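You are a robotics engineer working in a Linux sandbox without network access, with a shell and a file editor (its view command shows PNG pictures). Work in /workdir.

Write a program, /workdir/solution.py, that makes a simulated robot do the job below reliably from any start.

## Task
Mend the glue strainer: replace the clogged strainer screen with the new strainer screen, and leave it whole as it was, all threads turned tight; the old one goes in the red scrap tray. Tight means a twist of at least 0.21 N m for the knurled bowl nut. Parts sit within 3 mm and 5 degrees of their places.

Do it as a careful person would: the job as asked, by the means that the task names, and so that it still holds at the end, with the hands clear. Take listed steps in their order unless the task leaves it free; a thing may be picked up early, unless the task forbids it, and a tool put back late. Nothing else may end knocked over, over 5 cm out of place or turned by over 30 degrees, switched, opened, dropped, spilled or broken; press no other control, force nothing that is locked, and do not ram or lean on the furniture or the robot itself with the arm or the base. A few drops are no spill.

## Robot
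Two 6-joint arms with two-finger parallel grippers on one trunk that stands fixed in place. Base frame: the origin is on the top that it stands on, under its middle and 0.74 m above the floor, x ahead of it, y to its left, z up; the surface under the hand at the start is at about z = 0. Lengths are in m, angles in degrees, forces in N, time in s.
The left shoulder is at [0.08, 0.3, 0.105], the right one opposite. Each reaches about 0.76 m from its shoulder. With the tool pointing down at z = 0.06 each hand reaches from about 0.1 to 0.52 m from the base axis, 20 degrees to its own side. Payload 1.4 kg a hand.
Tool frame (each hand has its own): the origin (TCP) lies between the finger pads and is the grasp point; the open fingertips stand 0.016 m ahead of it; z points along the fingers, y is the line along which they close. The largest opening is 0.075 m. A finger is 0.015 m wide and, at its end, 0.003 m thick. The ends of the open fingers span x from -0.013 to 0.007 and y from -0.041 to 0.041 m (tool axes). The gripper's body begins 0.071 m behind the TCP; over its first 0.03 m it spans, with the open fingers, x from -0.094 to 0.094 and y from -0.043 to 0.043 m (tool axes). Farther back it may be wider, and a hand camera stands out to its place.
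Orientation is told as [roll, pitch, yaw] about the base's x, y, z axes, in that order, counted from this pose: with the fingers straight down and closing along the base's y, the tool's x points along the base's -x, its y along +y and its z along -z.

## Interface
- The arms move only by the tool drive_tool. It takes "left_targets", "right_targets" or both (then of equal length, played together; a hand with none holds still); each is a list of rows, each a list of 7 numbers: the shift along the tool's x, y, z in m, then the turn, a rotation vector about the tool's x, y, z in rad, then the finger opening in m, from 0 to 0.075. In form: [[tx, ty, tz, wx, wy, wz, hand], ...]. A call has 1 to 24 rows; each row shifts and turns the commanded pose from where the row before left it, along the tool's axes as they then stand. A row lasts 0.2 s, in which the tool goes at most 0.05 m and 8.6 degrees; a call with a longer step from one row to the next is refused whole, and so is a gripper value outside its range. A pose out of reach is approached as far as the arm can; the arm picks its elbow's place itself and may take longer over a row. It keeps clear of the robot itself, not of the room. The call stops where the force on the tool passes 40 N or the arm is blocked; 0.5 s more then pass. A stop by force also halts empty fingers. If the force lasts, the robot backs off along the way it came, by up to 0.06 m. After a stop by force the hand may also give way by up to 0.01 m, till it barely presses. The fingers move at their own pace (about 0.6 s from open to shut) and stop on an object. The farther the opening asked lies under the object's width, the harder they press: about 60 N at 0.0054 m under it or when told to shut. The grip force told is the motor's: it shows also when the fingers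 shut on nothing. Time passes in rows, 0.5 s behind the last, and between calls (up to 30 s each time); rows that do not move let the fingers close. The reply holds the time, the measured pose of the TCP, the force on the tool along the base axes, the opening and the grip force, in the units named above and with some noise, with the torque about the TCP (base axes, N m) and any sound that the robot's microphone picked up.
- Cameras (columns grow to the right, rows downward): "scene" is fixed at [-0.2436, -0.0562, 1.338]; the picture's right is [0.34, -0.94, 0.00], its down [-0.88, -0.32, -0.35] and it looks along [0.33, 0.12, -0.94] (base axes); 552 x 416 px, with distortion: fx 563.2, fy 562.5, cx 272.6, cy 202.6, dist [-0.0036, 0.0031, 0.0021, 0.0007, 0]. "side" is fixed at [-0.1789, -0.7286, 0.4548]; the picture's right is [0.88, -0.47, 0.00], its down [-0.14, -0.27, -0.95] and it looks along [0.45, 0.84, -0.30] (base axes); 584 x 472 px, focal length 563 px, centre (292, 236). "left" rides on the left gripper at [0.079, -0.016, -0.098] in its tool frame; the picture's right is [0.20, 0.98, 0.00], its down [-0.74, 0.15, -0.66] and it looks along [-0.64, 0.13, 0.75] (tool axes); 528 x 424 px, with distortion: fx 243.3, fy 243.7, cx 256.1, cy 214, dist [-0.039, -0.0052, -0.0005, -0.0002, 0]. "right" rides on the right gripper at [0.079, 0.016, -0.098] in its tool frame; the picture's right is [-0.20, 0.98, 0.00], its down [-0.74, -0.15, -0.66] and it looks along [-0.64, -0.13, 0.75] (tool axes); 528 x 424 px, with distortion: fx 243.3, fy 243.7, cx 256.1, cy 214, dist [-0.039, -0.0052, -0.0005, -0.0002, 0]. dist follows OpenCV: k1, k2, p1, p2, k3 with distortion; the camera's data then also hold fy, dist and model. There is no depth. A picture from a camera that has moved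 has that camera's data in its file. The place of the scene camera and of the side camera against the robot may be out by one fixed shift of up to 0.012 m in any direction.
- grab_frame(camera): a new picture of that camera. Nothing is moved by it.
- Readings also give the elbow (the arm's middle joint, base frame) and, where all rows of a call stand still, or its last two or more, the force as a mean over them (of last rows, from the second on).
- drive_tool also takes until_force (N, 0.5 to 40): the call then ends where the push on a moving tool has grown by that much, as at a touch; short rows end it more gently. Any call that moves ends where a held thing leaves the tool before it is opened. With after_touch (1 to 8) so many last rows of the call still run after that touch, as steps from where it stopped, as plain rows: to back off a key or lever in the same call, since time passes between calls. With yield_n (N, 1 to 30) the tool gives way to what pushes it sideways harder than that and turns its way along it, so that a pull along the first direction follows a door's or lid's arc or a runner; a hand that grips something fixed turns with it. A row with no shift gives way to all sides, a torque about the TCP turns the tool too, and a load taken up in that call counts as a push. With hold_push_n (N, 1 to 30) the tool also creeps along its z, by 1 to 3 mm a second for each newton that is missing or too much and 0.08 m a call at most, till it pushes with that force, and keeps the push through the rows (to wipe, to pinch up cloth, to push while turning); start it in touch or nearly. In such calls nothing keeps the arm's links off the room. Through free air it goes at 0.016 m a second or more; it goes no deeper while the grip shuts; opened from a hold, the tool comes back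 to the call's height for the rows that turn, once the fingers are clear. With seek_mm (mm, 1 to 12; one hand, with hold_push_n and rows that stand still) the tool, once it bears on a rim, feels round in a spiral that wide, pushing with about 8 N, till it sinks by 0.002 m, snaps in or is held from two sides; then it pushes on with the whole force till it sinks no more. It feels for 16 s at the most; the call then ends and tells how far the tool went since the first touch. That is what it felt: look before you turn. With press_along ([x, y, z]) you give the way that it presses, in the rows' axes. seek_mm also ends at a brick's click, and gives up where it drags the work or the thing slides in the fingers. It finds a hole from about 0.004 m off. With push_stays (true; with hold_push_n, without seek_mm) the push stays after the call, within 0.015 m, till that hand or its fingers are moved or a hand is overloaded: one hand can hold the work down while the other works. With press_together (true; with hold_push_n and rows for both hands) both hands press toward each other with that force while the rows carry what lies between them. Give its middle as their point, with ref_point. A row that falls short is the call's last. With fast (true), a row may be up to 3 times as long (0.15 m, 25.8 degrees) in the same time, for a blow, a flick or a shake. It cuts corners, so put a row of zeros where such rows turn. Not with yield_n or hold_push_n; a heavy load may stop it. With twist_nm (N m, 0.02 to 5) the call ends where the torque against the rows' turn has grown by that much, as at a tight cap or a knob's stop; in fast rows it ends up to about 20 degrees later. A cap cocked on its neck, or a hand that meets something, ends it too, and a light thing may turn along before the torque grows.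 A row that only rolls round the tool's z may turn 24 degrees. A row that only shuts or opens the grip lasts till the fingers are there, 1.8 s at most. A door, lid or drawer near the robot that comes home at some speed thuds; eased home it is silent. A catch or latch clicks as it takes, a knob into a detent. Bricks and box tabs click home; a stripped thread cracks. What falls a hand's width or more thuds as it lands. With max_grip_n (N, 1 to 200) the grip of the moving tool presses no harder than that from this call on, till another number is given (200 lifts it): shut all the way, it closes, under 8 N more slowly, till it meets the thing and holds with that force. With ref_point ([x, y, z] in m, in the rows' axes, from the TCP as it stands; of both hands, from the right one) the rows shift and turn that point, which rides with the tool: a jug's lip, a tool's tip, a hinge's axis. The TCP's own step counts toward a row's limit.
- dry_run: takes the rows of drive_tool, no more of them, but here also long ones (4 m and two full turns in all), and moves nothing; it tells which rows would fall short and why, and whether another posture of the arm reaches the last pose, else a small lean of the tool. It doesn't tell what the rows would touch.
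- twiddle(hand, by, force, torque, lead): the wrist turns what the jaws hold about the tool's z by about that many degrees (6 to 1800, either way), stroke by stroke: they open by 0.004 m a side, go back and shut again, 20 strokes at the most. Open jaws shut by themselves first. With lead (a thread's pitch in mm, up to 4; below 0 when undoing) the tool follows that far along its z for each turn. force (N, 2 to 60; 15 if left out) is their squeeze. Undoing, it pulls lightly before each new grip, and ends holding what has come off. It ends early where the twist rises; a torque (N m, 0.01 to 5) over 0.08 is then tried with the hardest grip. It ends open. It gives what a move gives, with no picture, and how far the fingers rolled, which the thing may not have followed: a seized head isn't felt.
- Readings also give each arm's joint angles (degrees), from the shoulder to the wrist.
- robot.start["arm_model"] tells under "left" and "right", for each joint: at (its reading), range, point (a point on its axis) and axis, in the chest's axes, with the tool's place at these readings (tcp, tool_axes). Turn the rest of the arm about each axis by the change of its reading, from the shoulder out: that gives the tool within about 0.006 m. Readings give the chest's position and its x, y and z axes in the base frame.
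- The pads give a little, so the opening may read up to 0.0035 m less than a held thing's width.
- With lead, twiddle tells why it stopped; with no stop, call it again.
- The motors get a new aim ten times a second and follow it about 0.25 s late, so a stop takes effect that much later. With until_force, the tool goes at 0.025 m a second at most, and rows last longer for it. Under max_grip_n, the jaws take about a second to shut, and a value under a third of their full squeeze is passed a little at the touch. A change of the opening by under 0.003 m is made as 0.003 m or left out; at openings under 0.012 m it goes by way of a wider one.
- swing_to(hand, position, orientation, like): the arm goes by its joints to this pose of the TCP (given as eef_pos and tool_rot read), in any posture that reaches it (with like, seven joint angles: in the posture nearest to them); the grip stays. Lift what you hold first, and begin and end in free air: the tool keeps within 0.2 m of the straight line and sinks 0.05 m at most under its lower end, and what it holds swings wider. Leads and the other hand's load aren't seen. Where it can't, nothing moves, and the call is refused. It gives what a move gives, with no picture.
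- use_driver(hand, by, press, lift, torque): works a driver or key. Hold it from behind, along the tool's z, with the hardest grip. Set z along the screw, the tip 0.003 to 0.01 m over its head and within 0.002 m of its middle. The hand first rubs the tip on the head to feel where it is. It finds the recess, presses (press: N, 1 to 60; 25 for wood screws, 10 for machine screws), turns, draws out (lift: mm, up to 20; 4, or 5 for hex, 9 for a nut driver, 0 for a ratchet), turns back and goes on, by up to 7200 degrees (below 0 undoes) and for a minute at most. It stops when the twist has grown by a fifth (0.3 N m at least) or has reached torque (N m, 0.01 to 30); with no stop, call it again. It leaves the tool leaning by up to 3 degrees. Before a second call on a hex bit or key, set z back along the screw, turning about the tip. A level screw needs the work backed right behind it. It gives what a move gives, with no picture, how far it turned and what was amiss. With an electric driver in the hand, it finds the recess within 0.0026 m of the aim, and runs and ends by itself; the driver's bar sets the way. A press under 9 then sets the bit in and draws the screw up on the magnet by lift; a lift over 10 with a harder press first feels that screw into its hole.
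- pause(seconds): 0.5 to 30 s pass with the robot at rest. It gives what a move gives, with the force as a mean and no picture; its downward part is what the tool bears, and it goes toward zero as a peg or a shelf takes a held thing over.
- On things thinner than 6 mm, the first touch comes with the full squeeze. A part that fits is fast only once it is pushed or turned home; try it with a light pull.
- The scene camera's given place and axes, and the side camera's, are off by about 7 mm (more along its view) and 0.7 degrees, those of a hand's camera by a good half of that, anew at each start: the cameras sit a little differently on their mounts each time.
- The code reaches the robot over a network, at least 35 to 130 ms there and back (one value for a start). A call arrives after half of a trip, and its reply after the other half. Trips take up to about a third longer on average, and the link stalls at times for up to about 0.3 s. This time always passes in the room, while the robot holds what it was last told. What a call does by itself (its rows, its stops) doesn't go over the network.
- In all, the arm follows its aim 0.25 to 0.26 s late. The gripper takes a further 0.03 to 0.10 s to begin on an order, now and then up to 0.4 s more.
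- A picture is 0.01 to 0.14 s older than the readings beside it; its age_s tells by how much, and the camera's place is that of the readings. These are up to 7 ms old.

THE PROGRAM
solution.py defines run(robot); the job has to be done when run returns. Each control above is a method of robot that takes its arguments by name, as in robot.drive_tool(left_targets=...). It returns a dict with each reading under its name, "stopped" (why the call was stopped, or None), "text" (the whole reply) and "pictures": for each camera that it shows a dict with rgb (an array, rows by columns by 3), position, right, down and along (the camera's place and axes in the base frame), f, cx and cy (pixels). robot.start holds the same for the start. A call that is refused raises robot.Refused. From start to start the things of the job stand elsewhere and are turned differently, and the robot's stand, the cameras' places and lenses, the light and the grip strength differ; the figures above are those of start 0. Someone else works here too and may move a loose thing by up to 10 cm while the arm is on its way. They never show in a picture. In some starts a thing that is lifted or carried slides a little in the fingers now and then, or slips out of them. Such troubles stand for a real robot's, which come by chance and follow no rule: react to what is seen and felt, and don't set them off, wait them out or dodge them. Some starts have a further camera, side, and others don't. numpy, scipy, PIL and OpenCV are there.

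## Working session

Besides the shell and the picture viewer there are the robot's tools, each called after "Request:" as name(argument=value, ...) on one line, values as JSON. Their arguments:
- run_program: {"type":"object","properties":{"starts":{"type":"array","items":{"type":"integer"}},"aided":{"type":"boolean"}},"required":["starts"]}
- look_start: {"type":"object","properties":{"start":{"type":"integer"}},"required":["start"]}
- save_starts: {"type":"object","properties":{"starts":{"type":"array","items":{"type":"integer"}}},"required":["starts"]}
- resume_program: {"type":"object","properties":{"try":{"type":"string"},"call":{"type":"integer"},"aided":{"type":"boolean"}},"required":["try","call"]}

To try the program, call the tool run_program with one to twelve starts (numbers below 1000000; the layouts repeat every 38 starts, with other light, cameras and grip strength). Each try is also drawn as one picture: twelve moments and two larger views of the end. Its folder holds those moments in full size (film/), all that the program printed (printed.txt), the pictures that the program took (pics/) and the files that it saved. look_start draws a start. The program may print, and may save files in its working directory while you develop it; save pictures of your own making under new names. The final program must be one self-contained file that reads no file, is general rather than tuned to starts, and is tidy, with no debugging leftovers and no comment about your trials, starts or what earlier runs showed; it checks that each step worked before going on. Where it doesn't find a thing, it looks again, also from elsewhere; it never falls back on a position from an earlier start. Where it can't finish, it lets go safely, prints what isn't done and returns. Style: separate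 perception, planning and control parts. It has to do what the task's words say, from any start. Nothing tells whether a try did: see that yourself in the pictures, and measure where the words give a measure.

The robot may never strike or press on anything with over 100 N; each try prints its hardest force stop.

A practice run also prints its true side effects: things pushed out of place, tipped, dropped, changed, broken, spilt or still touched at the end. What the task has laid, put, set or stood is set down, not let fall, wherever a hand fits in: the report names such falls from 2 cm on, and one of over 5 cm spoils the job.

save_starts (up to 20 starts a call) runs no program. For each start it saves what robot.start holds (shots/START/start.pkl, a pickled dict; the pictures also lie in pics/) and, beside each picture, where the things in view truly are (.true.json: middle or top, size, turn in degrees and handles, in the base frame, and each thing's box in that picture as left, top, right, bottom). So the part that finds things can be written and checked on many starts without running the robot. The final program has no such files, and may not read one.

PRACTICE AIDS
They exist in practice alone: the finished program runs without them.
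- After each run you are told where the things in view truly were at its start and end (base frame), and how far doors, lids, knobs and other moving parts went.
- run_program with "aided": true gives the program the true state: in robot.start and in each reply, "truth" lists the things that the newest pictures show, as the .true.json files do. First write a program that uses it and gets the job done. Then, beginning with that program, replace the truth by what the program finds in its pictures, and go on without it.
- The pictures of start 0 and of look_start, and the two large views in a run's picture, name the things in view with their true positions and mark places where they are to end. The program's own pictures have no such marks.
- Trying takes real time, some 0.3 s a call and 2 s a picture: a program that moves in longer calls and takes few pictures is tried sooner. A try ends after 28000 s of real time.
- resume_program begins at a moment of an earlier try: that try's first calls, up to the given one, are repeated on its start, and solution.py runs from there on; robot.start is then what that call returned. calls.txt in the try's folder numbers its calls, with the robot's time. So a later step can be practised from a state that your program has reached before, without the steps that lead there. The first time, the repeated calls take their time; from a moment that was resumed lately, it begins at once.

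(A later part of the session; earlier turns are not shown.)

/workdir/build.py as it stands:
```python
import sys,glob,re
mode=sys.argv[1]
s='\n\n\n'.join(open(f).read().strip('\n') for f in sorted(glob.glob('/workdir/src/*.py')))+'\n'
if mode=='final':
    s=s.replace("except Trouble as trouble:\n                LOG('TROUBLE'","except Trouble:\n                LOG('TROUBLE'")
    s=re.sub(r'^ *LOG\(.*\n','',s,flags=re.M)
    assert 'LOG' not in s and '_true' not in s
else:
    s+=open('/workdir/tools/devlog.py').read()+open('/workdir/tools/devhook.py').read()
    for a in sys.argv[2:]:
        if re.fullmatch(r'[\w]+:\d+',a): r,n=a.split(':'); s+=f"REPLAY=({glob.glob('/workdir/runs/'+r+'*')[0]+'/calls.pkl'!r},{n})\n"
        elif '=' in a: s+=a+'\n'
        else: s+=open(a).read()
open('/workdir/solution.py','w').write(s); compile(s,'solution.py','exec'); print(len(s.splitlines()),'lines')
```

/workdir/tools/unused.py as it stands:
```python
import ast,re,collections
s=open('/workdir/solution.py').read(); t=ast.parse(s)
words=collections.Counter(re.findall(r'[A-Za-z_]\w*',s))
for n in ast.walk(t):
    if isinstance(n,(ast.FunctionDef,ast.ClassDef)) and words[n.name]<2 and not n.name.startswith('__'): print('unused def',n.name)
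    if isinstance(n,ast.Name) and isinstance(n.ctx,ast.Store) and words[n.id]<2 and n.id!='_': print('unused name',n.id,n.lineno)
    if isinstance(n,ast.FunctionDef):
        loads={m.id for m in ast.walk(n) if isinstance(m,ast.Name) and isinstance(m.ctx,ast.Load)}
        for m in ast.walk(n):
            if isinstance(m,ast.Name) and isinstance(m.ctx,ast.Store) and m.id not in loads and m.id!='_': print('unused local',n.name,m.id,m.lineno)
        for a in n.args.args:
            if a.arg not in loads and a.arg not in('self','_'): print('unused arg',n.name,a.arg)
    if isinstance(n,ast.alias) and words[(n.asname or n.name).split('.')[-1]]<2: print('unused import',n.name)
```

View /workdir/runs/028_start102/film.png

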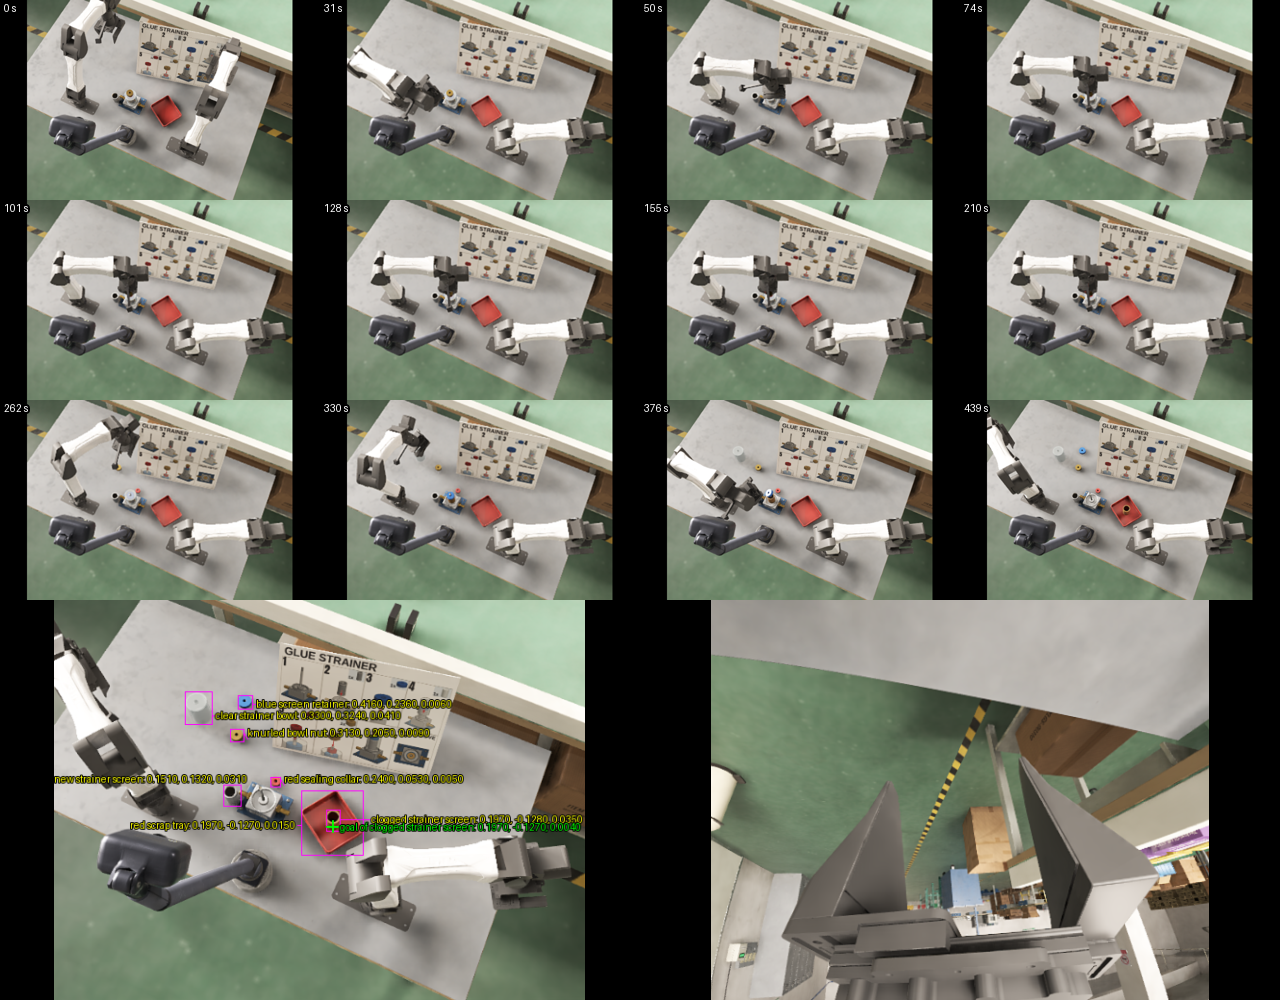

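```bash
cd /workdir && cp -r src old/src_028 && python build.py final && python tools/unused.py; awk 'length>120' solution.py; grep -n -i -E "open\(|pickle|truth|debug|TODO|start [0-9]|trial|earlier run" solution.py; cat src/23_finding.py
```

```text
2551 lines
917:    def trials(self):
922:        shifts = self.shift(read, frame, believed, self.trials())
932:            trials = self.trials()
933:            rows = [trials / self.SPREAD]
935:                off = self.shift(*sighting, trials) @ rates.T - misses
1798:TRIAL_SHIFTS = np.array([(0, 0), (-2, 0), (2, 0), (0, 2), (0, -2), (-4, 0), (4, 0)]) * MM    # along and across the hand
2303:        for along, across in TRIAL_SHIFTS:
# ---- finding things

@dataclass
class Sighting:
    thing: object       # tilted as it was seen, if it is a part
    frame: np.ndarray
    colour: float       # how well the colours agree, up to about 1
    in_sight: float     # share of the outline that could be seen
    matched: float      # share of that which lies on an edge
    faint: float = 0.0  # what faint edges add

    def merit(self):
        return self.colour + self.matched * np.sqrt(self.in_sight) + self.faint

    def rests_like(self, other):
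        """Whether two sightings of a part have its axis the same way."""
        if self.frame is None or other.frame is None:
            return False
        one, two = ((each.frame @ each.thing.shape())[:3, 2] for each in (self, other))
        return (one @ two if self.thing.one_way else abs(one @ two)) > 0.8


def agreed(rounds):
    """Of the last picture's sightings of a part, the one whose way of resting has most merit in all pictures."""
    def support(sighting):
        return sum(other.merit() for sightings in rounds for other in sightings if other.rests_like(sighting))
    return max(rounds[-1], key=support)


def grid(x_range, y_range, pitch, yaws=(0.0,)):
    """Upright poses on the top."""
    axes = np.arange(*x_range, pitch), np.arange(*y_range, pitch), yaws
    return level_pose(*(values.ravel() for values in np.meshgrid(*axes)))


def grid_round(frame, reach, pitch, yaws=(0.0,)):
    x, y, _ = place_of(frame)
    reach = (np.ceil(reach / pitch) * pitch) * np.array([-1, 1.001])
    return grid(x + reach, y + reach, pitch, yaw_of(frame) + np.asarray(yaws))


def batched(score, frames, size=2000):
    return np.concatenate([score(some) for some in np.array_split(frames, len(frames) // size + 1)])


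def edge_merits(view, looks, blur, frames):
    return likeness(view, looks.outline(eyes_in(frames, view)).moved(frames), blur)


def peaks(frames, merit, count, marks, apart):
    """The poses with most merit that put the marks some way apart."""
    marks, best = carry(frames, marks), []
    while len(best) < count and np.isfinite(merit.max()):
        best.append(merit.argmax())
        merit = np.where(np.linalg.norm(marks - marks[best[-1]], axis=-1).max(1) < apart, -np.inf, merit)
    return frames[best]


def best_frames(view, looks, frames, count):
    """The poses, some way apart, at which a thing best fits the picture."""
    colours = batched(partial(looks.colour, view), frames, 5000)
    chosen = np.argsort(-colours)[:6000 if len(frames) > 20000 else None]
    merit = colours[chosen] + batched(partial(edge_merits, view, looks, 1.5), frames[chosen])
    return peaks(frames[chosen], merit, count, np.zeros((1, 3)), 5 * MM)


def in_view(view, thing, frames, hiders):
    middles = carry(frames, looks_of(thing).middle[None])[..., 0, :]
    return view.shows(middles) & ~blocked(view.eye(), middles, hiders)


def sight(view, thing, frames, hiders=(), count=3):
    """The best Sighting of a thing at about one of the poses."""
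    looks, lean = looks_of(thing), 0.3 * DEG + view.height_doubt / 0.2
    spread = [5 * MM, 5 * MM, 0.5 * MM + view.height_doubt, lean, lean, 5 * DEG]
    frames = frames[in_view(view, thing, frames, hiders)]
    sightings = [Sighting(thing, None, 0, 0, 0)]
    for frame in best_frames(view, looks, frames, count) if len(frames) else []:
        fit = fit_outline(view, looks.outline, frame, spread, (5, 3, 2, 2)[not view.height_doubt:], hiders)
        sightings.append(Sighting(thing, fit.frame, looks.colour(view, fit.frame), fit.in_sight, fit.matched,
                                  looks.faint * edge_merits(view, looks, 1.0, fit.frame)))
    best = max(sightings, key=Sighting.merit)
    LOG('sight', thing=thing.name, n=len(frames), best=best)
    return best


def sight_in_hand(view, part, expected, grip_point):
    """The Sighting of a held part, which may have slid and tipped between the fingers. All in the tool frame."""
    looks, about_grip = looks_of(part), pose(grip_point)
    ends = carry(part.shape(), np.outer([0, part.height], UP))
    lever = np.eye(6)
    lever[:3, 3:] = np.cross(np.eye(3), place_of(expected) - grip_point).T
    spread = lever @ np.diag(np.square([1.5 * MM, 0.4 * MM, 1.2 * MM, 0.7 * DEG, 1.5 * DEG, 0.1 * DEG])) @ lever.T

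    def surprise(frames):
        moved = np.linalg.norm(carry(frames, ends) - carry(expected, ends), axis=-1).max(-1)
        return 0.12 * ramp(moved, 1 * MM, 6 * MM) + 1.5 * moved

    fits = [fit_outline(view, looks.outline, expected, spread, (5, 3, 2, 2))]
    depth = part.top() - carry(inverse(expected), grip_point[None])[0, 2]
    slides = pose(np.mgrid[-6:6.1:1, 0:1, -depth / MM - 8:8.1:1].reshape(3, -1).T * MM)
    tips = about_grip @ pose(axes=turn(np.outer(np.arange(-21, 22, 3) * DEG, [0, 1, 0]))) @ inverse(about_grip)
    frames = (tips[:, None] @ fits[0].frame @ slides).reshape(-1, 4, 4)
    merit = batched(partial(edge_merits, view, looks, 1.0), frames) - surprise(frames)
    fits += [fit_outline(view, looks.outline, frame, spread, (2, 2, 2))
             for frame in peaks(frames, merit, 6, ends, 1.5 * MM)]
    fit = max(fits, key=lambda fit: fit.matched - surprise(fit.frame))
    return Sighting(part, fit.frame, looks.colour(view, fit.frame), fit.in_sight, fit.matched)


def hanging_poses(bowl):
    """How the bowl may hang askew, its rim against the screen and the stud in its hole or beside that."""
    depth = bowl.height - BOWL_TOP
    rests = [(0, bowl.seat + depth + lift) for lift in (3 * MM, 6 * MM)]
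    rests += [(aside, STUD_TOP) for aside in np.arange(5, 21, 1.5) * MM]
    return [pose(height * UP, turn([0, np.arcsin((aside + BOWL_PLAY) / depth), 0])) @ pose((aside, 0, -depth))
            for aside, height in rests]


def perched_poses(part, below):
    """How a flat part may be cocked on the stud's tip, or lie beside the stud on the parts below it."""
    cocked = [pose((STUD_TOP + lift * MM) * UP, turn([0, lean * DEG, 0])) @ pose((aside * MM, 0, -part.height / 2))
              for lean in range(20, 46, 5) for lift in (-2, 0, 2) for aside in (0, 3)]
    return cocked + [pose((aside, 0, other.seat + other.height)) for other in below
                     for aside in np.arange(STUD_RADIUS + part.radius, other.radius, 1.5 * MM)]


def stud_poses(part, below):
    """The poses, from the strainer, in which a part may sit on the stud or be caught there."""
    upright = pose(np.outer(np.arange(part.seat, part.entry + 3 * MM, MM), UP))
    caught = hanging_poses(part) if part.is_clear() else perched_poses(part, below) if part.is_flat() else []
    ways = level_pose(0.0, 0.0, np.arange(0, 360, 6) * DEG)
    return np.concatenate([upright] + [ways @ frame @ inverse(ways) for frame in caught])


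def camera_error(view, chains, hiders):
    """The motion that puts a fixed camera right, from where it shows the robot's own feet."""
    eye = pose(view.eye())
    outline = robot_feet_outline(view.eye(), chains).behind(hiders, view.eye()).moved(inverse(eye))
    turns = np.mgrid[-3:3:0.1, -3:3:0.1, 0:1].reshape(3, -1).T * DEG @ view.frame[:3, :3].T
    frames = eye @ pose(axes=turn(turns))
    merit = likeness(view, outline.moved(frames), 1.5) - 0.02 * (np.linalg.norm(turns, axis=1) / DEG) ** 2
    fit = fit_outline(view, lambda _: outline, frames[merit.argmax()], [8 * MM] * 3 + [0.5 * DEG] * 3, (4, 3, 2))
    return eye @ inverse(fit.frame) if fit.matched > 0.5 and fit.in_sight > 0.2 else np.eye(4)


HAND_RANGE = 0.45       # how far a hand's camera can tell the parts


class Scene:
    """Where the things of the job are, as far as is known."""
    # where to search for a thing: range of x, range of y, step, turns
    SEARCH = {LEAFLET: ((0.16, 0.52), (-0.4, 0.4), 0.008, np.arange(-39, 40, 3) * DEG),
              STRAINER: ((0.04, 0.36), (-0.3, 0.3), 0.005, np.arange(-18, 19, 6) * DEG),
              TRAY: ((-0.02, 0.44), (-0.52, 0.52), 0.008, np.arange(0, 180, 10) * DEG)}
    SHOVE = 0.115       # how far someone else may have moved a thing

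    def __init__(self):
        self.stack, self.new_screen = strainer_parts()      # the stack is what sits on the stud
        self.unseated = {}      # the poses of parts on the stud that may not be down on their seats
        self.frames = {}        # of all else that stands somewhere
        self.obstacles = []     # solids where something was felt that was not seen
        self.fallen = {}        # parts that may rest any way up, with the sightings from each picture so far

    def frame(self, thing):
        if thing in self.stack:
            return self.unseated.get(thing, raised(self.frames[STRAINER], thing.seat))
        return self.frames[thing]

    def askew(self, thing):
        """The motion from sitting upright and centred to how a thing sits, if the stud goes through it."""
        frame, strainer = self.frame(thing), self.frames[STRAINER]
        if thing not in self.unseated or apart(frame, strainer) > thing.radius:
            return np.eye(4)
        return frame @ inverse(raised(strainer, frame[2, 3]))

    def solids(self, without=()):
        things = list(self.frames) + (self.stack if STRAINER in self.frames and STRAINER not in without else [])
        return MAST + self.obstacles + [solid.moved(self.frame(thing)) for thing in things if thing not in without
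                                        for solid in thing.body]

    def unsafe(self):
        """Solids to keep clear of as long as a part is lost."""
        return [ROUND_STUD.moved(self.frames[STRAINER])] if set(self.fallen) - set(self.frames) else []

    def remove(self, thing):
        self.frames.pop(thing, None)
        self.unseated.pop(thing, None)
        if thing in self.stack:
            self.stack.remove(thing)

    def doubt(self, part):
        self.fallen[part] = []

    def lose(self, part):
        self.remove(part)
        self.doubt(part)

    def knows(self, thing):
        return (thing in self.stack or thing in self.frames) and thing not in self.fallen

    def bench(self, border=0.0):
        """The range of x and of y in which the top lies."""
        return place_of(self.frames[STRAINER])[:2, None] + BENCH + [border, -border]

    def over_tray(self, frames):
        local = place_of(inverse(self.frames[TRAY]) @ frames)
        return (np.abs(local[..., :2]) < TRAY_HALF).all(-1)

    def in_tray(self, part):
        return self.knows(part) and self.knows(TRAY) and bool(self.over_tray(self.frame(part)))

    def bare_places(self):
        """Places well inside the top's edges and outside the tray."""
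        frames = grid(*self.bench(0.1), 0.015)
        return place_of(frames[~self.over_tray(frames)])

    def guesses(self, thing):
        """The ways in which a thing may rest."""
        if thing not in self.fallen:
            return [thing]
        return [thing.tilted(tilt) for tilt in (STANDING, LYING, FLIPPED, -LYING)[:4 if thing.one_way else 2]]

    def search_area(self, thing):
        if not isinstance(thing, Part):
            return self.SEARCH[thing]
        steps = (0.006, np.arange(0, 180, 15) * DEG) if thing.lies() else (0.004, [0.0])
        return *self.bench(), *steps

    def free(self, view, thing, frames):
        """Those of the poses at which nothing else stands."""
        if thing is LEAFLET:
            return frames
        gaps = [solid.distance(place_of(frames) + 12 * MM * UP) for solid in self.solids([thing]) + view.robot]
        return frames[np.min(gaps, 0) > (4 * MM if isinstance(thing, Part) else 0.03)]

    def hiders(self, view, thing):
        return self.solids([thing]) + view.robot if isinstance(thing, Part) else []

    def hides(self, view, thing):
        """Whether a picture cannot show a thing where it is taken to be."""
        return not in_view(view, thing, self.frames[thing], self.hiders(view, thing))

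    def sightings(self, view, thing, frames_for, count=3):
        """The best Sighting for each way in which the thing may rest, the best of all first."""
        hiders = self.hiders(view, thing)
        return sorted((sight(view, guess, frames_for(guess), hiders, count) for guess in self.guesses(thing)),
                      key=Sighting.merit, reverse=True)

    def sightings_anywhere(self, view, thing):
        def frames_for(guess):
            frames = grid(*self.search_area(guess))
            if view.height_doubt and isinstance(thing, Part):
                frames = frames[np.linalg.norm(place_of(frames) - view.eye(), axis=1) < HAND_RANGE]
            return self.free(view, thing, frames)

        return self.sightings(view, thing, frames_for, 5)

    def believe(self, thing, sighting, merit):
        if sighting.merit() < merit:
            return False
        x, y, z = place_of(sighting.frame)
        self.frames[thing] = level_pose(x, y, yaw_of(sighting.frame), np.clip(z, -4 * MM, 7 * MM))
        if thing in self.fallen:
            thing.tilt = sighting.thing.tilt
        return True

    def search(self, views, thing):
        """Look for a thing all over the top. Returns whether one of the pictures shows it."""
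        best = max((self.sightings_anywhere(view, thing)[0] for view in views), key=Sighting.merit)
        return self.believe(thing, best, 1.25 if isinstance(thing, Part) else 0.85)

    def track(self, view, thing):
        """Look for a thing where it was, and else where someone may have put it. Returns whether it shows."""
        was = self.frames[thing]

        def near(guess):
            yaws = np.arange(-4, 5, 4) * DEG
            if isinstance(guess, Part):
                yaws = 2 * yaws if guess.lies() and thing.lies() else self.search_area(guess)[3]
            frames = grid_round(was, 12 * MM, 2 * MM, yaws)
            return np.concatenate([raised(frames, height * view.height_doubt) for height in (-1.5, 0, 1.5)])

        def far(guess):
            return self.free(view, thing, grid_round(was, self.SHOVE, *self.search_area(guess)[2:]))

        sightings = self.sightings(view, thing, near)
        if sightings[0].merit() < 1.1:
            elsewhere = self.sightings(view, thing, far)
            if elsewhere[0].merit() > max(1.25, sightings[0].merit() + 0.3):
                sightings = elsewhere
        if thing in self.fallen and sightings[0].merit() > 1.0:
            if apart(sightings[0].frame, was) > 15 * MM:
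                self.doubt(thing)
            self.fallen[thing].append(sightings)
            return self.believe(thing, agreed(self.fallen[thing]), 0.5)
        return thing not in self.fallen and self.believe(thing, sightings[0], 0.8)

    def pin_strainer(self, view):
        """Fix the strainer's pose from all that a fixed camera shows of it."""
        fit = fit_outline(view, lambda eye: strainer_outline(eye, self.stack), self.frames[STRAINER],
                          [5 * MM, 5 * MM, 0.5 * MM, 0.3 * DEG, 0.3 * DEG, 3 * DEG], (2, 2, 2), view.robot)
        frame = fit.frame if fit.matched > 0.5 else self.frames[STRAINER]
        self.frames[STRAINER] = level_pose(*frame[:2, 3], yaw_of(frame))

    def pose_on_stud(self, views, part):
        """How a part sits or hangs on the stud above the others, or None if the pictures do not show it there."""
        strainer, part = self.frames[STRAINER], part.tilted(STANDING)
        looks, hiders = looks_of(part), [solid.moved(strainer) for solid in STRAINER.body if solid is not STUD]
        frames = strainer @ stud_poses(part, self.stack)
        merit = sum(edge_merits(view, looks, 1.5, frames) + np.minimum(looks.colour(view, frames), 0.15)
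                    for view in views)
        best = frames[merit.argmax()]
        sightings = [sight(view, part, best[None], hiders) for view in views]
        LOG('onstud', part=part.name, xyz=np.r_[(place_of(best @ pose(part.height / 2 * UP)) - place_of(strainer)) / MM, best[:2, 2] / DEG], merit=merit.max() / len(views), fits=[f'{s.matched:.2f}/{s.colour:.2f}' for s in sightings])
        return best if any(each.matched > 0.55 and each.colour > -0.1 for each in sightings) else None
```

```bash
cd /workdir && cat src/30_planning.py src/40_control.py
```

```text
# ======================================================================================
# Planning
# ======================================================================================

GRIP_POINT = np.array([0, 0, 0.011])    # the place in the tool frame that goes on a part's axis
JOINT_MARGIN, STRETCHED = 2.5 * DEG, 20 * DEG     # the latter is an angle of the elbow
FLOOR, MARGIN = 0.06, 0.03      # on its way, a hand keeps the margin to things and to a floor over the top
ENOUGH, AMPLE = 3 * MM, 20 * MM     # room to work in
PITCHES = np.arange(-50, 51, 5) * DEG
PUT_PITCHES = {STANDING: (-10 * DEG, 55 * DEG), LYING: (-38 * DEG, 38 * DEG)}
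RIGHTING_PITCH = -40 * DEG
MOST_TIPPING = 17 * DEG     # a part let go this far from a way of resting falls into it
HEADINGS = np.arange(-130, 131, 10) * DEG       # from the way in which the arm reaches out


def tool_axes(heading, pitch):
    """Fingers down, leaning by `pitch` toward `heading` and closing level across it."""
    heading, pitch = np.broadcast_arrays(heading, pitch)
    return turn(heading[..., None] * UP) @ turn(pitch[..., None] * [0, -1, 0]) @ FINGERS_DOWN


def grip_of(part, pitch):
    """The pose of a part's frame in the tool frame when it is gripped with this lean."""
    axes = tool_axes(0.0, pitch)
    if part.lies():
        point = carry(part.shape(), np.outer([part.reach + 8.5 * MM], UP))[0]
    else:
        point = (part.reach + (FINGER_TIP - GRIP_POINT[2]) * np.cos(pitch) + 7 * MM * abs(np.sin(pitch))) * UP
    return inverse(pose(point - axes @ GRIP_POINT, axes))


def pitch_of(in_hand):
    """The hand's lean when it holds a part's frame level."""
    return np.arctan2(in_hand[2, 0], -in_hand[2, 2])


def sees_stud(pitch, slack=1 * DEG):
    """Whether the hand's camera sees the stud below it when the hand leans so."""
    return -slack < pitch < 35 * DEG + slack


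def tip_height(in_hand):
    """How high the fingertips are in a held part's frame."""
    return carry(inverse(in_hand), np.outer([FINGER_TIP], UP))[0, 2]


def is_firm(part, in_hand):
    """Whether a held part has not slid far toward the fingertips."""
    slid = tip_height(in_hand) - tip_height(grip_of(part, pitch_of(in_hand)))
    return slid < (part.height - part.reach) / 2


def retilted(part, in_hand, tilt):
    """The pose of a held part's frame in the tool frame, if the part is to be put down with another tilt."""
    return in_hand @ part.shape() @ inverse(part.tilted(tilt).shape())


def put_tilts(part, in_hand, spares):
    """The tilts with which the hand can let go of its part so that it comes to rest, the nearest to standing first.

    The hand leans less than it could by each of the spares.
    """
    for rest in (STANDING, LYING, -LYING):
        pitch, (low, high) = pitch_of(retilted(part, in_hand, rest)), PUT_PITCHES[abs(rest)]
        shorts = pitch - np.clip(pitch, low + spares, high - spares)
        yield from rest + shorts[np.abs(shorts) < MOST_TIPPING]


def resting_tilt(tilt):
    return round(tilt / LYING) * LYING


def ways_to_grip(part, frame, bearing):
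    """The headings from which a part can be gripped, each with the tilt that it has as seen that way."""
    if not part.lies():
        return [(part.tilt, bearing + HEADINGS)]
    ends = yaw_of(frame) + np.array([0, np.pi])
    return [(part.tilt, ends[:1 if part.one_way else 2]), (-part.tilt, ends[1 if part.one_way else 0:])]


def tool_for(place, heading, in_hand):
    """Tool poses that hold a part with its frame at `place`."""
    return level_pose(place[..., 0], place[..., 1], heading, place[..., 2]) @ inverse(in_hand)


class Space:
    """Where one arm is free to be, with a given opening and load, among given solids."""

    def __init__(self, model, solids, opening, load=np.empty((0, 4))):
        self.model, self.chain, self.solids = model, model.body, solids
        own = hand_spheres(model.side, opening)
        self.hand, self.bulk = np.vstack([own, load]), np.flatnonzero(own[:, 2] < -15 * MM)
        self.radii = np.r_[self.hand[:, 3], 0.045, 0.042, 0.045, 0.045, 0.045, 0.055]

    def slack(self, q):
        """How far the joints are from their ends."""
        read = self.model.read_joints(np.nan_to_num(q))
        return np.minimum(read - self.chain.low, self.chain.high - read).min(-1) - JOINT_MARGIN

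    def solve(self, tools, seed=None):
        """Joint angles for true tool poses; NaN where a joint would be near its end."""
        q = self.chain.solve(tools, seed)
        q[self.slack(q) < 0] = np.nan
        return q

    def gaps(self, q):
        """Clearance of postures (n, 6) to the floor, the arm itself and each solid: (n, 2 + solids)."""
        tool, points, _ = self.chain.skeleton(q)
        elbow, wrist = points[:, 2], points[:, 3]
        arm = [points[:, 4], wrist] + [elbow + (wrist - elbow) * u + 0.025 * UP for u in (0.75, 0.5, 0.25)]
        centres = np.concatenate([carry(tool, self.hand[:, :3]), np.stack(arm + [elbow], 1)], 1)
        hand, own = centres[:, :len(self.hand)], []
        for start, end, radius in [(points[:, 0] * [1, 1, 0], points[:, 0], 0.048),
                                   (points[:, 0], points[:, 1], 0.048), (points[:, 1], elbow, 0.038)]:
            span, offsets = (end - start)[:, None], hand - start[:, None]
            along = np.clip((offsets * span).sum(-1) / (span ** 2).sum(-1), 0, 1)
            own.append(np.linalg.norm(offsets - along[..., None] * span, axis=-1) - radius - self.hand[:, 3])
        columns = [(centres[..., 2] - self.radii).min(1) - FLOOR, np.min(own, (0, 2))]
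        columns += [(solid.distance(centres) - self.radii).min(1) for solid in self.solids]
        return np.stack(columns, 1)

    def room(self, tools):
        """The least room along each run of tool poses (..., m, 4, 4), with the fingers free to touch the top.

        Room to the arm itself counts half, joints near their ends as little room, a pose out of reach as -1.
        """
        q = self.solve(tools).reshape((-1,) + tools.shape[-3:-2] + (6,))
        reachable = np.isfinite(q).all((1, 2))
        result = np.full(len(q), -1.0)
        if reachable.any():
            q, bulk = q[reachable].reshape(-1, 6), self.hand[self.bulk]
            over_top = (carry(self.chain.forward(q), bulk[:, :3])[..., 2] - bulk[:, 3]).min(1)
            gaps = self.gaps(q)
            gaps = [gaps[:, 1] / 2, gaps[:, 2:].min(1), 2 * over_top,
                    ENOUGH + 0.2 * self.slack(q), ENOUGH + 0.05 * (q[:, 2] - STRETCHED)]
            result[reachable] = np.min(gaps, 0).reshape(reachable.sum(), -1).min(1)
        return result.reshape(tools.shape[:-3])

    def is_free(self, start, end, margin):
        """Whether the straight way between two postures keeps the margin, or what its ends keep."""
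        u = np.linspace(0, 1, int(np.abs(end - start).max() / (2 * DEG)) + 3)[:, None]
        gaps = self.gaps(start + (end - start) * u)
        first, last = np.minimum(gaps[0], margin), np.minimum(gaps[-1], margin)
        needed = np.minimum(first + (margin - first) * u, last + (margin - last) * (1 - u))
        return bool((gaps >= needed - 1.5 * MM).all())

    def stations(self, start, end, margin, count, random):
        """Free postures above and between two postures, to travel by."""
        u = random.choice([0.0, 1.0, 0.25, 0.5, 0.75], (count, 1), p=[0.3, 0.3, 0.1, 0.2, 0.1])
        steps = random.normal(size=(count, 6)) * [0.08, 0.08, 0.08, 0.1, 0.1, 0.6]
        steps[:, 2] = np.abs(steps[:, 2])
        steps *= random.uniform(0.2, 1.2, (count, 1))
        q = start + (end - start) * u
        tools = nudge(self.chain.forward(q), steps)
        outward = np.cross(unit(place_of(tools) - [*self.chain.base, 0]), UP)
        tools = nudge(tools, np.c_[np.zeros((count, 3)), outward * steps[:, 2:3] * 3])
        q = self.solve(tools, q)
        q = q[np.isfinite(q).all(1)]
        return q[self.gaps(q).min(1) >= margin] if len(q) else q

    def search(self, nodes, margin, neighbours):
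        """The shortest free way from nodes[0] to nodes[1] over the others, or None."""
        lengths = np.linalg.norm((nodes[:, None] - nodes) * [1.2, 1, 1, 0.7, 0.7, 0.4], axis=-1)
        near = lengths.argsort(1).argsort(1) <= neighbours
        lengths = np.where(near | near.T, lengths + 0.05, 0)
        checked = set()
        for _ in range(400):
            cost, before = dijkstra(lengths, indices=1, return_predecessors=True)
            if np.isinf(cost[0]):
                return None
            path = [0]
            while path[-1] != 1:
                path.append(before[path[-1]])
            for a, b in set(zip(path, path[1:])) - checked:
                if self.is_free(nodes[a], nodes[b], margin):
                    checked.add((a, b))
                else:
                    lengths[a, b] = lengths[b, a] = 0
            if checked.issuperset(zip(path, path[1:])):
                return nodes[path]
        return None

    def route(self, start, end, margin):
        """Postures that lead from start to end with the margin kept, or None."""
        if self.is_free(start, end, margin):
            return np.array([start, end])
        random = np.random.default_rng(0)
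        for count, neighbours in ((200, 20), (800, 12), (1500, 30)):
            stations = self.stations(start, end, margin, count, random)
            path = self.search(np.vstack([start, end, stations]), margin, neighbours)
            if path is not None:
                return self.search(np.vstack([start, end, path[1:-1]]), margin, len(path))
        return None


def opening_for(part, play=10 * MM):
    return min(2 * (part.radius + play), FULL_OPENING)


def hover_height(on_stud):
    """The height of a held part's frame before it goes down, or after it has come up."""
    return STUD_TOP + 12 * MM if on_stud else FLOOR + MARGIN


def clear_height(part, in_hand):
    """How far the open hand rises from its grip on a part till it is clear of the part and the floor."""
    return max(FLOOR + MARGIN, part.top() + 0.025) - tip_height(in_hand)


def upright_runs(places, headings, in_hand, top):
    """Tool poses (..., 3) that take a held part from places straight up to the height `top`."""
    rises = np.multiply.outer(top - places[..., 2], [0, 0.35, 1])
    return tool_for(places[..., None, :] + rises[..., None] * UP, headings[..., None], in_hand)


def best_headings(space, places, in_hand, top, headings, askew=np.eye(4), most=np.inf):
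    """For each place (n, 3), that of its headings (n, m) with most room to work there, and that room."""
    runs = upright_runs(places[:, None], headings, in_hand, top)
    room = space.room(runs if np.allclose(askew, np.eye(4)) else np.concatenate([runs, askew @ runs], -3))
    room, turned = np.minimum(room, most), wrap(headings - space.chain.bearing(places)[:, None])
    merit = np.minimum(room, MARGIN) - 0.2 * np.clip(room, ENOUGH, AMPLE) * turned ** 2
    best = np.arange(len(places)), merit.argmax(1)
    return headings[best], room[best]


def righting_room(space, places, part, headings):
    """The room to take a part, laid down at places (n, 3) with headings (n, m), so that it can be stood up."""
    runs = upright_runs(places[:, None], headings + np.pi * (part.tilt < 0),
                        grip_of(part.tilted(LYING), RIGHTING_PITCH), hover_height(False))
    return Space(space.model, space.solids, opening_for(part)).room(runs)


def parking_place(space, places, part, in_hand, goal, next_foot):
    """Where a held part can wait: (place, heading), clear of all else and handy for the arm that takes it on.

    A part that lies is put across the way in which the arm reaches out: then the hand can lean to either end.
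    """
    away, onward = (np.linalg.norm(places[:, :2] - foot, axis=1) for foot in (space.chain.base, next_foot))
    gaps = np.min([solid.distance(places + height * UP) for solid in space.solids for height in (0.01, 0.06)], 0)
    gaps -= np.hypot(part.radius, part.height / 2 * part.lies())
    wanted_gap = 0.07 if part.tilt == STANDING else 0.12
    merit = (np.minimum(gaps, wanted_gap) - 0.08 * np.linalg.norm(places - goal, axis=1)
             - np.maximum(onward - 0.39, 0) - 0.4 * np.maximum(0.26 - np.minimum(onward, away), 0))
    merit[(away < 0.19) | (away > 0.43) | (gaps < 0.015) | (places[:, 0] < 0.1)] = -np.inf
    order = np.argsort(-merit)[:np.isfinite(merit).sum()]
    turns = np.array([-100, -80, 80, 100]) * DEG if part.lies() else HEADINGS[1::3]
    for some in np.array_split(order, len(order) // 200 + 1) if len(order) else []:
        headings = space.chain.bearing(places[some])[:, None] + turns
        most = np.maximum(righting_room(space, places[some], part, headings), 3 * ENOUGH) if part.lies() else np.inf
        headings, room = best_headings(space, places[some], in_hand, hover_height(False), headings, most=most)
        best = (merit[some] + 3 * np.minimum(room, MARGIN)).argmax()
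        if room[best] > 2 * ENOUGH:
            return places[some[best]], headings[best]
    return None


def stroke_headings(space, stud, nut, in_hand, middle):
    """The range of headings round `middle` in which the hand can turn the nut."""
    angles = middle + np.arange(-36, 37) * 5 * DEG
    runs = upright_runs(stud + nut.seat * UP, angles, in_hand, nut.seat + THREAD_PITCH * THREAD_TURNS + 4 * MM)
    q = space.solve(runs)
    free = np.isfinite(q).all((1, 2)) & (space.gaps(np.nan_to_num(q[:, 0]))[:, 1:].min(1) > 15 * MM)
    low, high = (int(np.argmin(np.r_[side, False])) for side in (free[35::-1], free[37:]))
    while low + high > 36:
        low, high = (low - 1, high) if low > high else (low, high - 1)
    return angles[36 - low], angles[36 + high]


def viewpoints(space, points, margin, hiders=(), count=6000):
    """Postures in which the hand's camera has the points clear of the fingers, and the first one not hidden."""
    random = np.random.default_rng(0)
    places = np.c_[points[0, :2] + random.normal(0, 0.07, (count, 2)), random.uniform(0.11, 0.27, count)]
    headings = space.chain.bearing(places) + random.uniform(-100, 100, count) * DEG
    tools = pose(places, tool_axes(headings, random.uniform(0, 35, count) * DEG))
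    cameras = tools @ space.model.true_mount()
    local = carry(inverse(cameras), points)
    right, down = local[..., 0] / local[..., 2], local[..., 1] / local[..., 2]
    framed = ((local[..., 2] > 0) & (np.abs(right) < 0.6) & (down > -0.72) & (down < -0.1)).all(1)
    chosen = [i for i in np.flatnonzero(framed)[:1000] if not blocked(place_of(cameras[i]), points[0], hiders)]
    q = space.solve(tools[chosen]) if chosen else np.empty((0, 6))
    q = q[np.isfinite(q).all(1)]
    gaps = space.gaps(q) if len(q) else np.empty((0, 3))
    return q[(gaps[:, :2].min(1) > MARGIN) & (gaps[:, 2:].min(1) > margin)]


def resting_posture(space):
    """A posture high up and out to the arm's own side."""
    bearings = np.arange(30, 91, 10) * DEG * np.sign(space.chain.base[1])
    places = np.c_[space.chain.base + 0.24 * np.c_[np.cos(bearings), np.sin(bearings)], 0 * bearings + 0.18]
    q = space.chain.solve(pose(places, tool_axes(bearings, 20 * DEG)))
    room = np.minimum(space.gaps(q)[:, 2:].min(1), 0.09)
    return q[(room - 0.01 * np.abs(np.abs(bearings) - 60 * DEG)).argmax()]
# ======================================================================================
# Control
# ======================================================================================

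ROWS_PER_CALL = 24
MOST_LEAD = np.repeat([8 * MM, 2.5 * DEG], 3)      # a tool that lags by more is held back by something


class Arm:
    """Moves one arm. Poses given and returned are true ones, as far as its model knows."""

    def __init__(self, robot, side):
        self.robot, self.side, self.model = robot, side, ArmModel(robot.start, side)
        self.chain = self.model.chain
        self.take_reading(robot.start)
        self.aim = self.chain.forward(self.read)    # the commanded pose, as the motors see it
        self.lead = np.zeros(6)                     # the nudge by which the command has to lead here
        self.jaws = FULL_OPENING                    # the commanded opening
        self.load, self.in_hand = None, None        # the held part and its pose in the tool frame
        self.at_rest = self.read                    # its posture while the other arm works

    def value(self, name):
        return np.array(self.reading[f"{self.side}_{name}"])

    def opening(self):
        return float(self.value("opening"))

    def take_reading(self, reading):
        self.reading, self.read = reading, np.array(reading[f"{self.side}_joint angles"])[Chain.JOINTS] * DEG
        axes = Rotation.from_euler("xyz", self.value("tool_rot"), degrees=True).as_matrix()
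        self.take_pose(pose(self.value("eef_pos"), axes @ FINGERS_DOWN))

    def wake(self, reading):
        """Take over an arm that was left to itself, and has sunk a little."""
        self.take_reading(reading)
        self.aim = self.chain.forward(self.read)

    def take_pose(self, read_pose):
        q = self.chain.solve(read_pose, self.read)
        self.read = q if np.isfinite(q).all() else self.read

    def joints(self):
        return self.model.true_joints(self.read)

    def tool(self):
        return self.model.body.forward(self.joints())

    def load_frame(self):
        return self.tool() @ self.in_hand

    def holds(self, part):
        return abs(self.opening() - 2 * part.radius) < 4.5 * MM

    def aims_for(self, tools):
        """What the motors have to read for the tool to be truly at these poses."""
        q = self.model.body.solve(tools, self.joints())
        if not np.isfinite(q).all():
            raise Trouble("a pose is out of reach")
        return self.chain.forward(self.model.read_joints(q))

    def rows_to(self, aims):
        """Rows, none too long, that lead through the aims; with each, where it ends once it is rounded."""
        here = self.aim
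        for aim in aims:
            whole = step_between(here, aim)
            count = int(max(np.linalg.norm(whole[:3]) / 0.045, np.linalg.norm(whole[3:]) / (8.4 * DEG))) + 1
            for goal in nudge(here, np.outer(np.arange(1, count + 1) / count, whole)):
                change = inverse(here) @ goal
                step = np.round(np.r_[place_of(change), turn_vector(change[:3, :3])], 4)
                here = here @ pose(step[:3], turn(step[3:]))
                yield [*step.tolist(), self.jaws], here

    def send(self, aims, **options):
        """Send the motors through the aims. Returns why they did not go all the way, or None."""
        rows, ends = zip(*self.rows_to(aims))
        for first in range(0, len(rows), ROWS_PER_CALL):
            call = slice(first, first + ROWS_PER_CALL)
            try:
                self.take_reading(self.robot.drive_tool(**{f"{self.side}_targets": list(rows[call])}, **options))
            except self.robot.Refused as refusal:
                return str(refusal)
            hindrance = self.reading["stopped"] or next((key for key in self.reading if "out of reach" in key), None)
            self.aim = ends[call][-1]
            if hindrance:
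                self.aim, self.lead = self.chain.forward(self.read), np.zeros(6)
                return hindrance
        return None

    def drive(self, aims, **options):
        hindrance = self.send(aims, **options)
        if hindrance:
            raise Trouble(f"the {self.side} arm was held up: {hindrance}")

    def follow(self, postures):
        """Travel through free air along a route of joint angles."""
        fine = np.vstack([np.linspace(a, b, 60) for a, b in zip(postures, postures[1:])])
        aims = self.chain.forward(self.model.read_joints(fine))
        steps = step_between(aims[:-1], aims[1:])
        rows = np.max([np.linalg.norm(steps[:, :3], axis=1) / 0.025,
                       np.linalg.norm(steps[:, 3:], axis=1) / (6 * DEG),
                       np.abs(np.diff(fine, axis=0)).max(1) / (7 * DEG)], 0)
        clock = np.r_[0, np.cumsum(rows)]
        ticks = np.r_[np.linspace(0, clock[-1], int(clock[-1]) + 2)[1:], clock[-1]]
        q = np.stack([np.interp(ticks, clock, angles) for angles in fine.T], 1)
        self.lead = np.zeros(6)
        self.drive(self.chain.forward(self.model.read_joints(q)))

    def slide(self, tool, pace=0.012):
        """Go straight to a pose, by at most `pace` a row."""
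        step = step_between(self.aim, nudge(self.aims_for(tool), self.lead))
        count = int(max(np.linalg.norm(step[:3]) / pace, np.linalg.norm(step[3:]) / (6 * DEG))) + 1
        self.drive(nudge(self.aim, np.outer(np.r_[1:count + 1, count] / count, step)))

    def close_in(self, tool, pace=0.006):
        """Slide to a pose, making up for how far the soft joints now lag."""
        self.lead = np.clip(step_between(self.chain.forward(self.read), self.aim), -MOST_LEAD, MOST_LEAD)
        self.slide(tool, pace)

    def sweep(self, tools, **options):
        """Go through poses, one a row. Returns why the arm stopped early, or None."""
        return self.send(nudge(self.aims_for(tools), self.lead), **options)

    def settle(self, tool, within=0.8 * MM, tries=3):
        for _ in range(tries):
            miss = step_between(self.tool(), tool)
            if np.linalg.norm(miss[:3]) < within and np.linalg.norm(miss[3:]) < 0.6 * DEG:
                return
            self.close_in(tool)

    def twist(self, angle):
        """Turn the command about the upright. Returns the torque that the hand then feels about it."""
        self.drive([nudge(self.aim, [0, 0, 0, 0, 0, angle])] * 3)
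        return self.value("torque")[2]

    def set_jaws(self, opening, force=None):
        self.jaws = round(float(min(opening, FULL_OPENING)), 4)
        self.drive([self.aim], **({"max_grip_n": force} if force else {}))


class Cameras:
    """Takes pictures and says truly from where."""

    def __init__(self, robot, arms):
        self.robot, self.arms, self.errors = robot, arms, {}
        self.fixed_names = [name for name in ("scene", "side") if name in robot.start["pictures"]]

    def robot_solids(self, viewer=None):
        return [solid for arm in self.arms
                for solid in arm_capsules(arm.model.body, arm.joints(), arm is not viewer) + [foot_plate(arm.chain)]]

    def fixed(self, name, picture=None):
        """A fixed camera's picture, without the arms."""
        view = View(picture or self.robot.grab_frame(camera=name)["pictures"][name])
        arms = [arm_capsules(arm.model.body, arm.joints()) for arm in self.arms]
        if name not in self.errors:
            self.errors[name] = camera_error(view, [arm.chain for arm in self.arms], sum(arms, MAST[1:]))
        view.frame, view.robot = self.errors[name] @ view.given, self.robot_solids()
        for _, *links in arms:
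            for link in links:
                view.leave_out(replace(link, pad=0.7 * link.pad).corners())
        return view

    def bare(self, arm):
        view = View(self.robot.grab_frame(camera=arm.side)["pictures"][arm.side])
        arm.take_pose(view.given @ inverse(arm.model.mount))
        return view

    def hand(self, arm):
        """A hand's picture, without the fingers."""
        view = self.bare(arm)
        view.frame = arm.model.true_mount()
        for corners in finger_corners(arm.side, arm.opening()):
            view.leave_out(corners[[2, 3, 4, 5, 6]])
            view.leave_out(corners[[0, 1, 2, 6]])
        view.frame, view.height_doubt, view.robot = arm.model.camera(arm.read), 2.5 * MM, self.robot_solids(arm)
        return view
```

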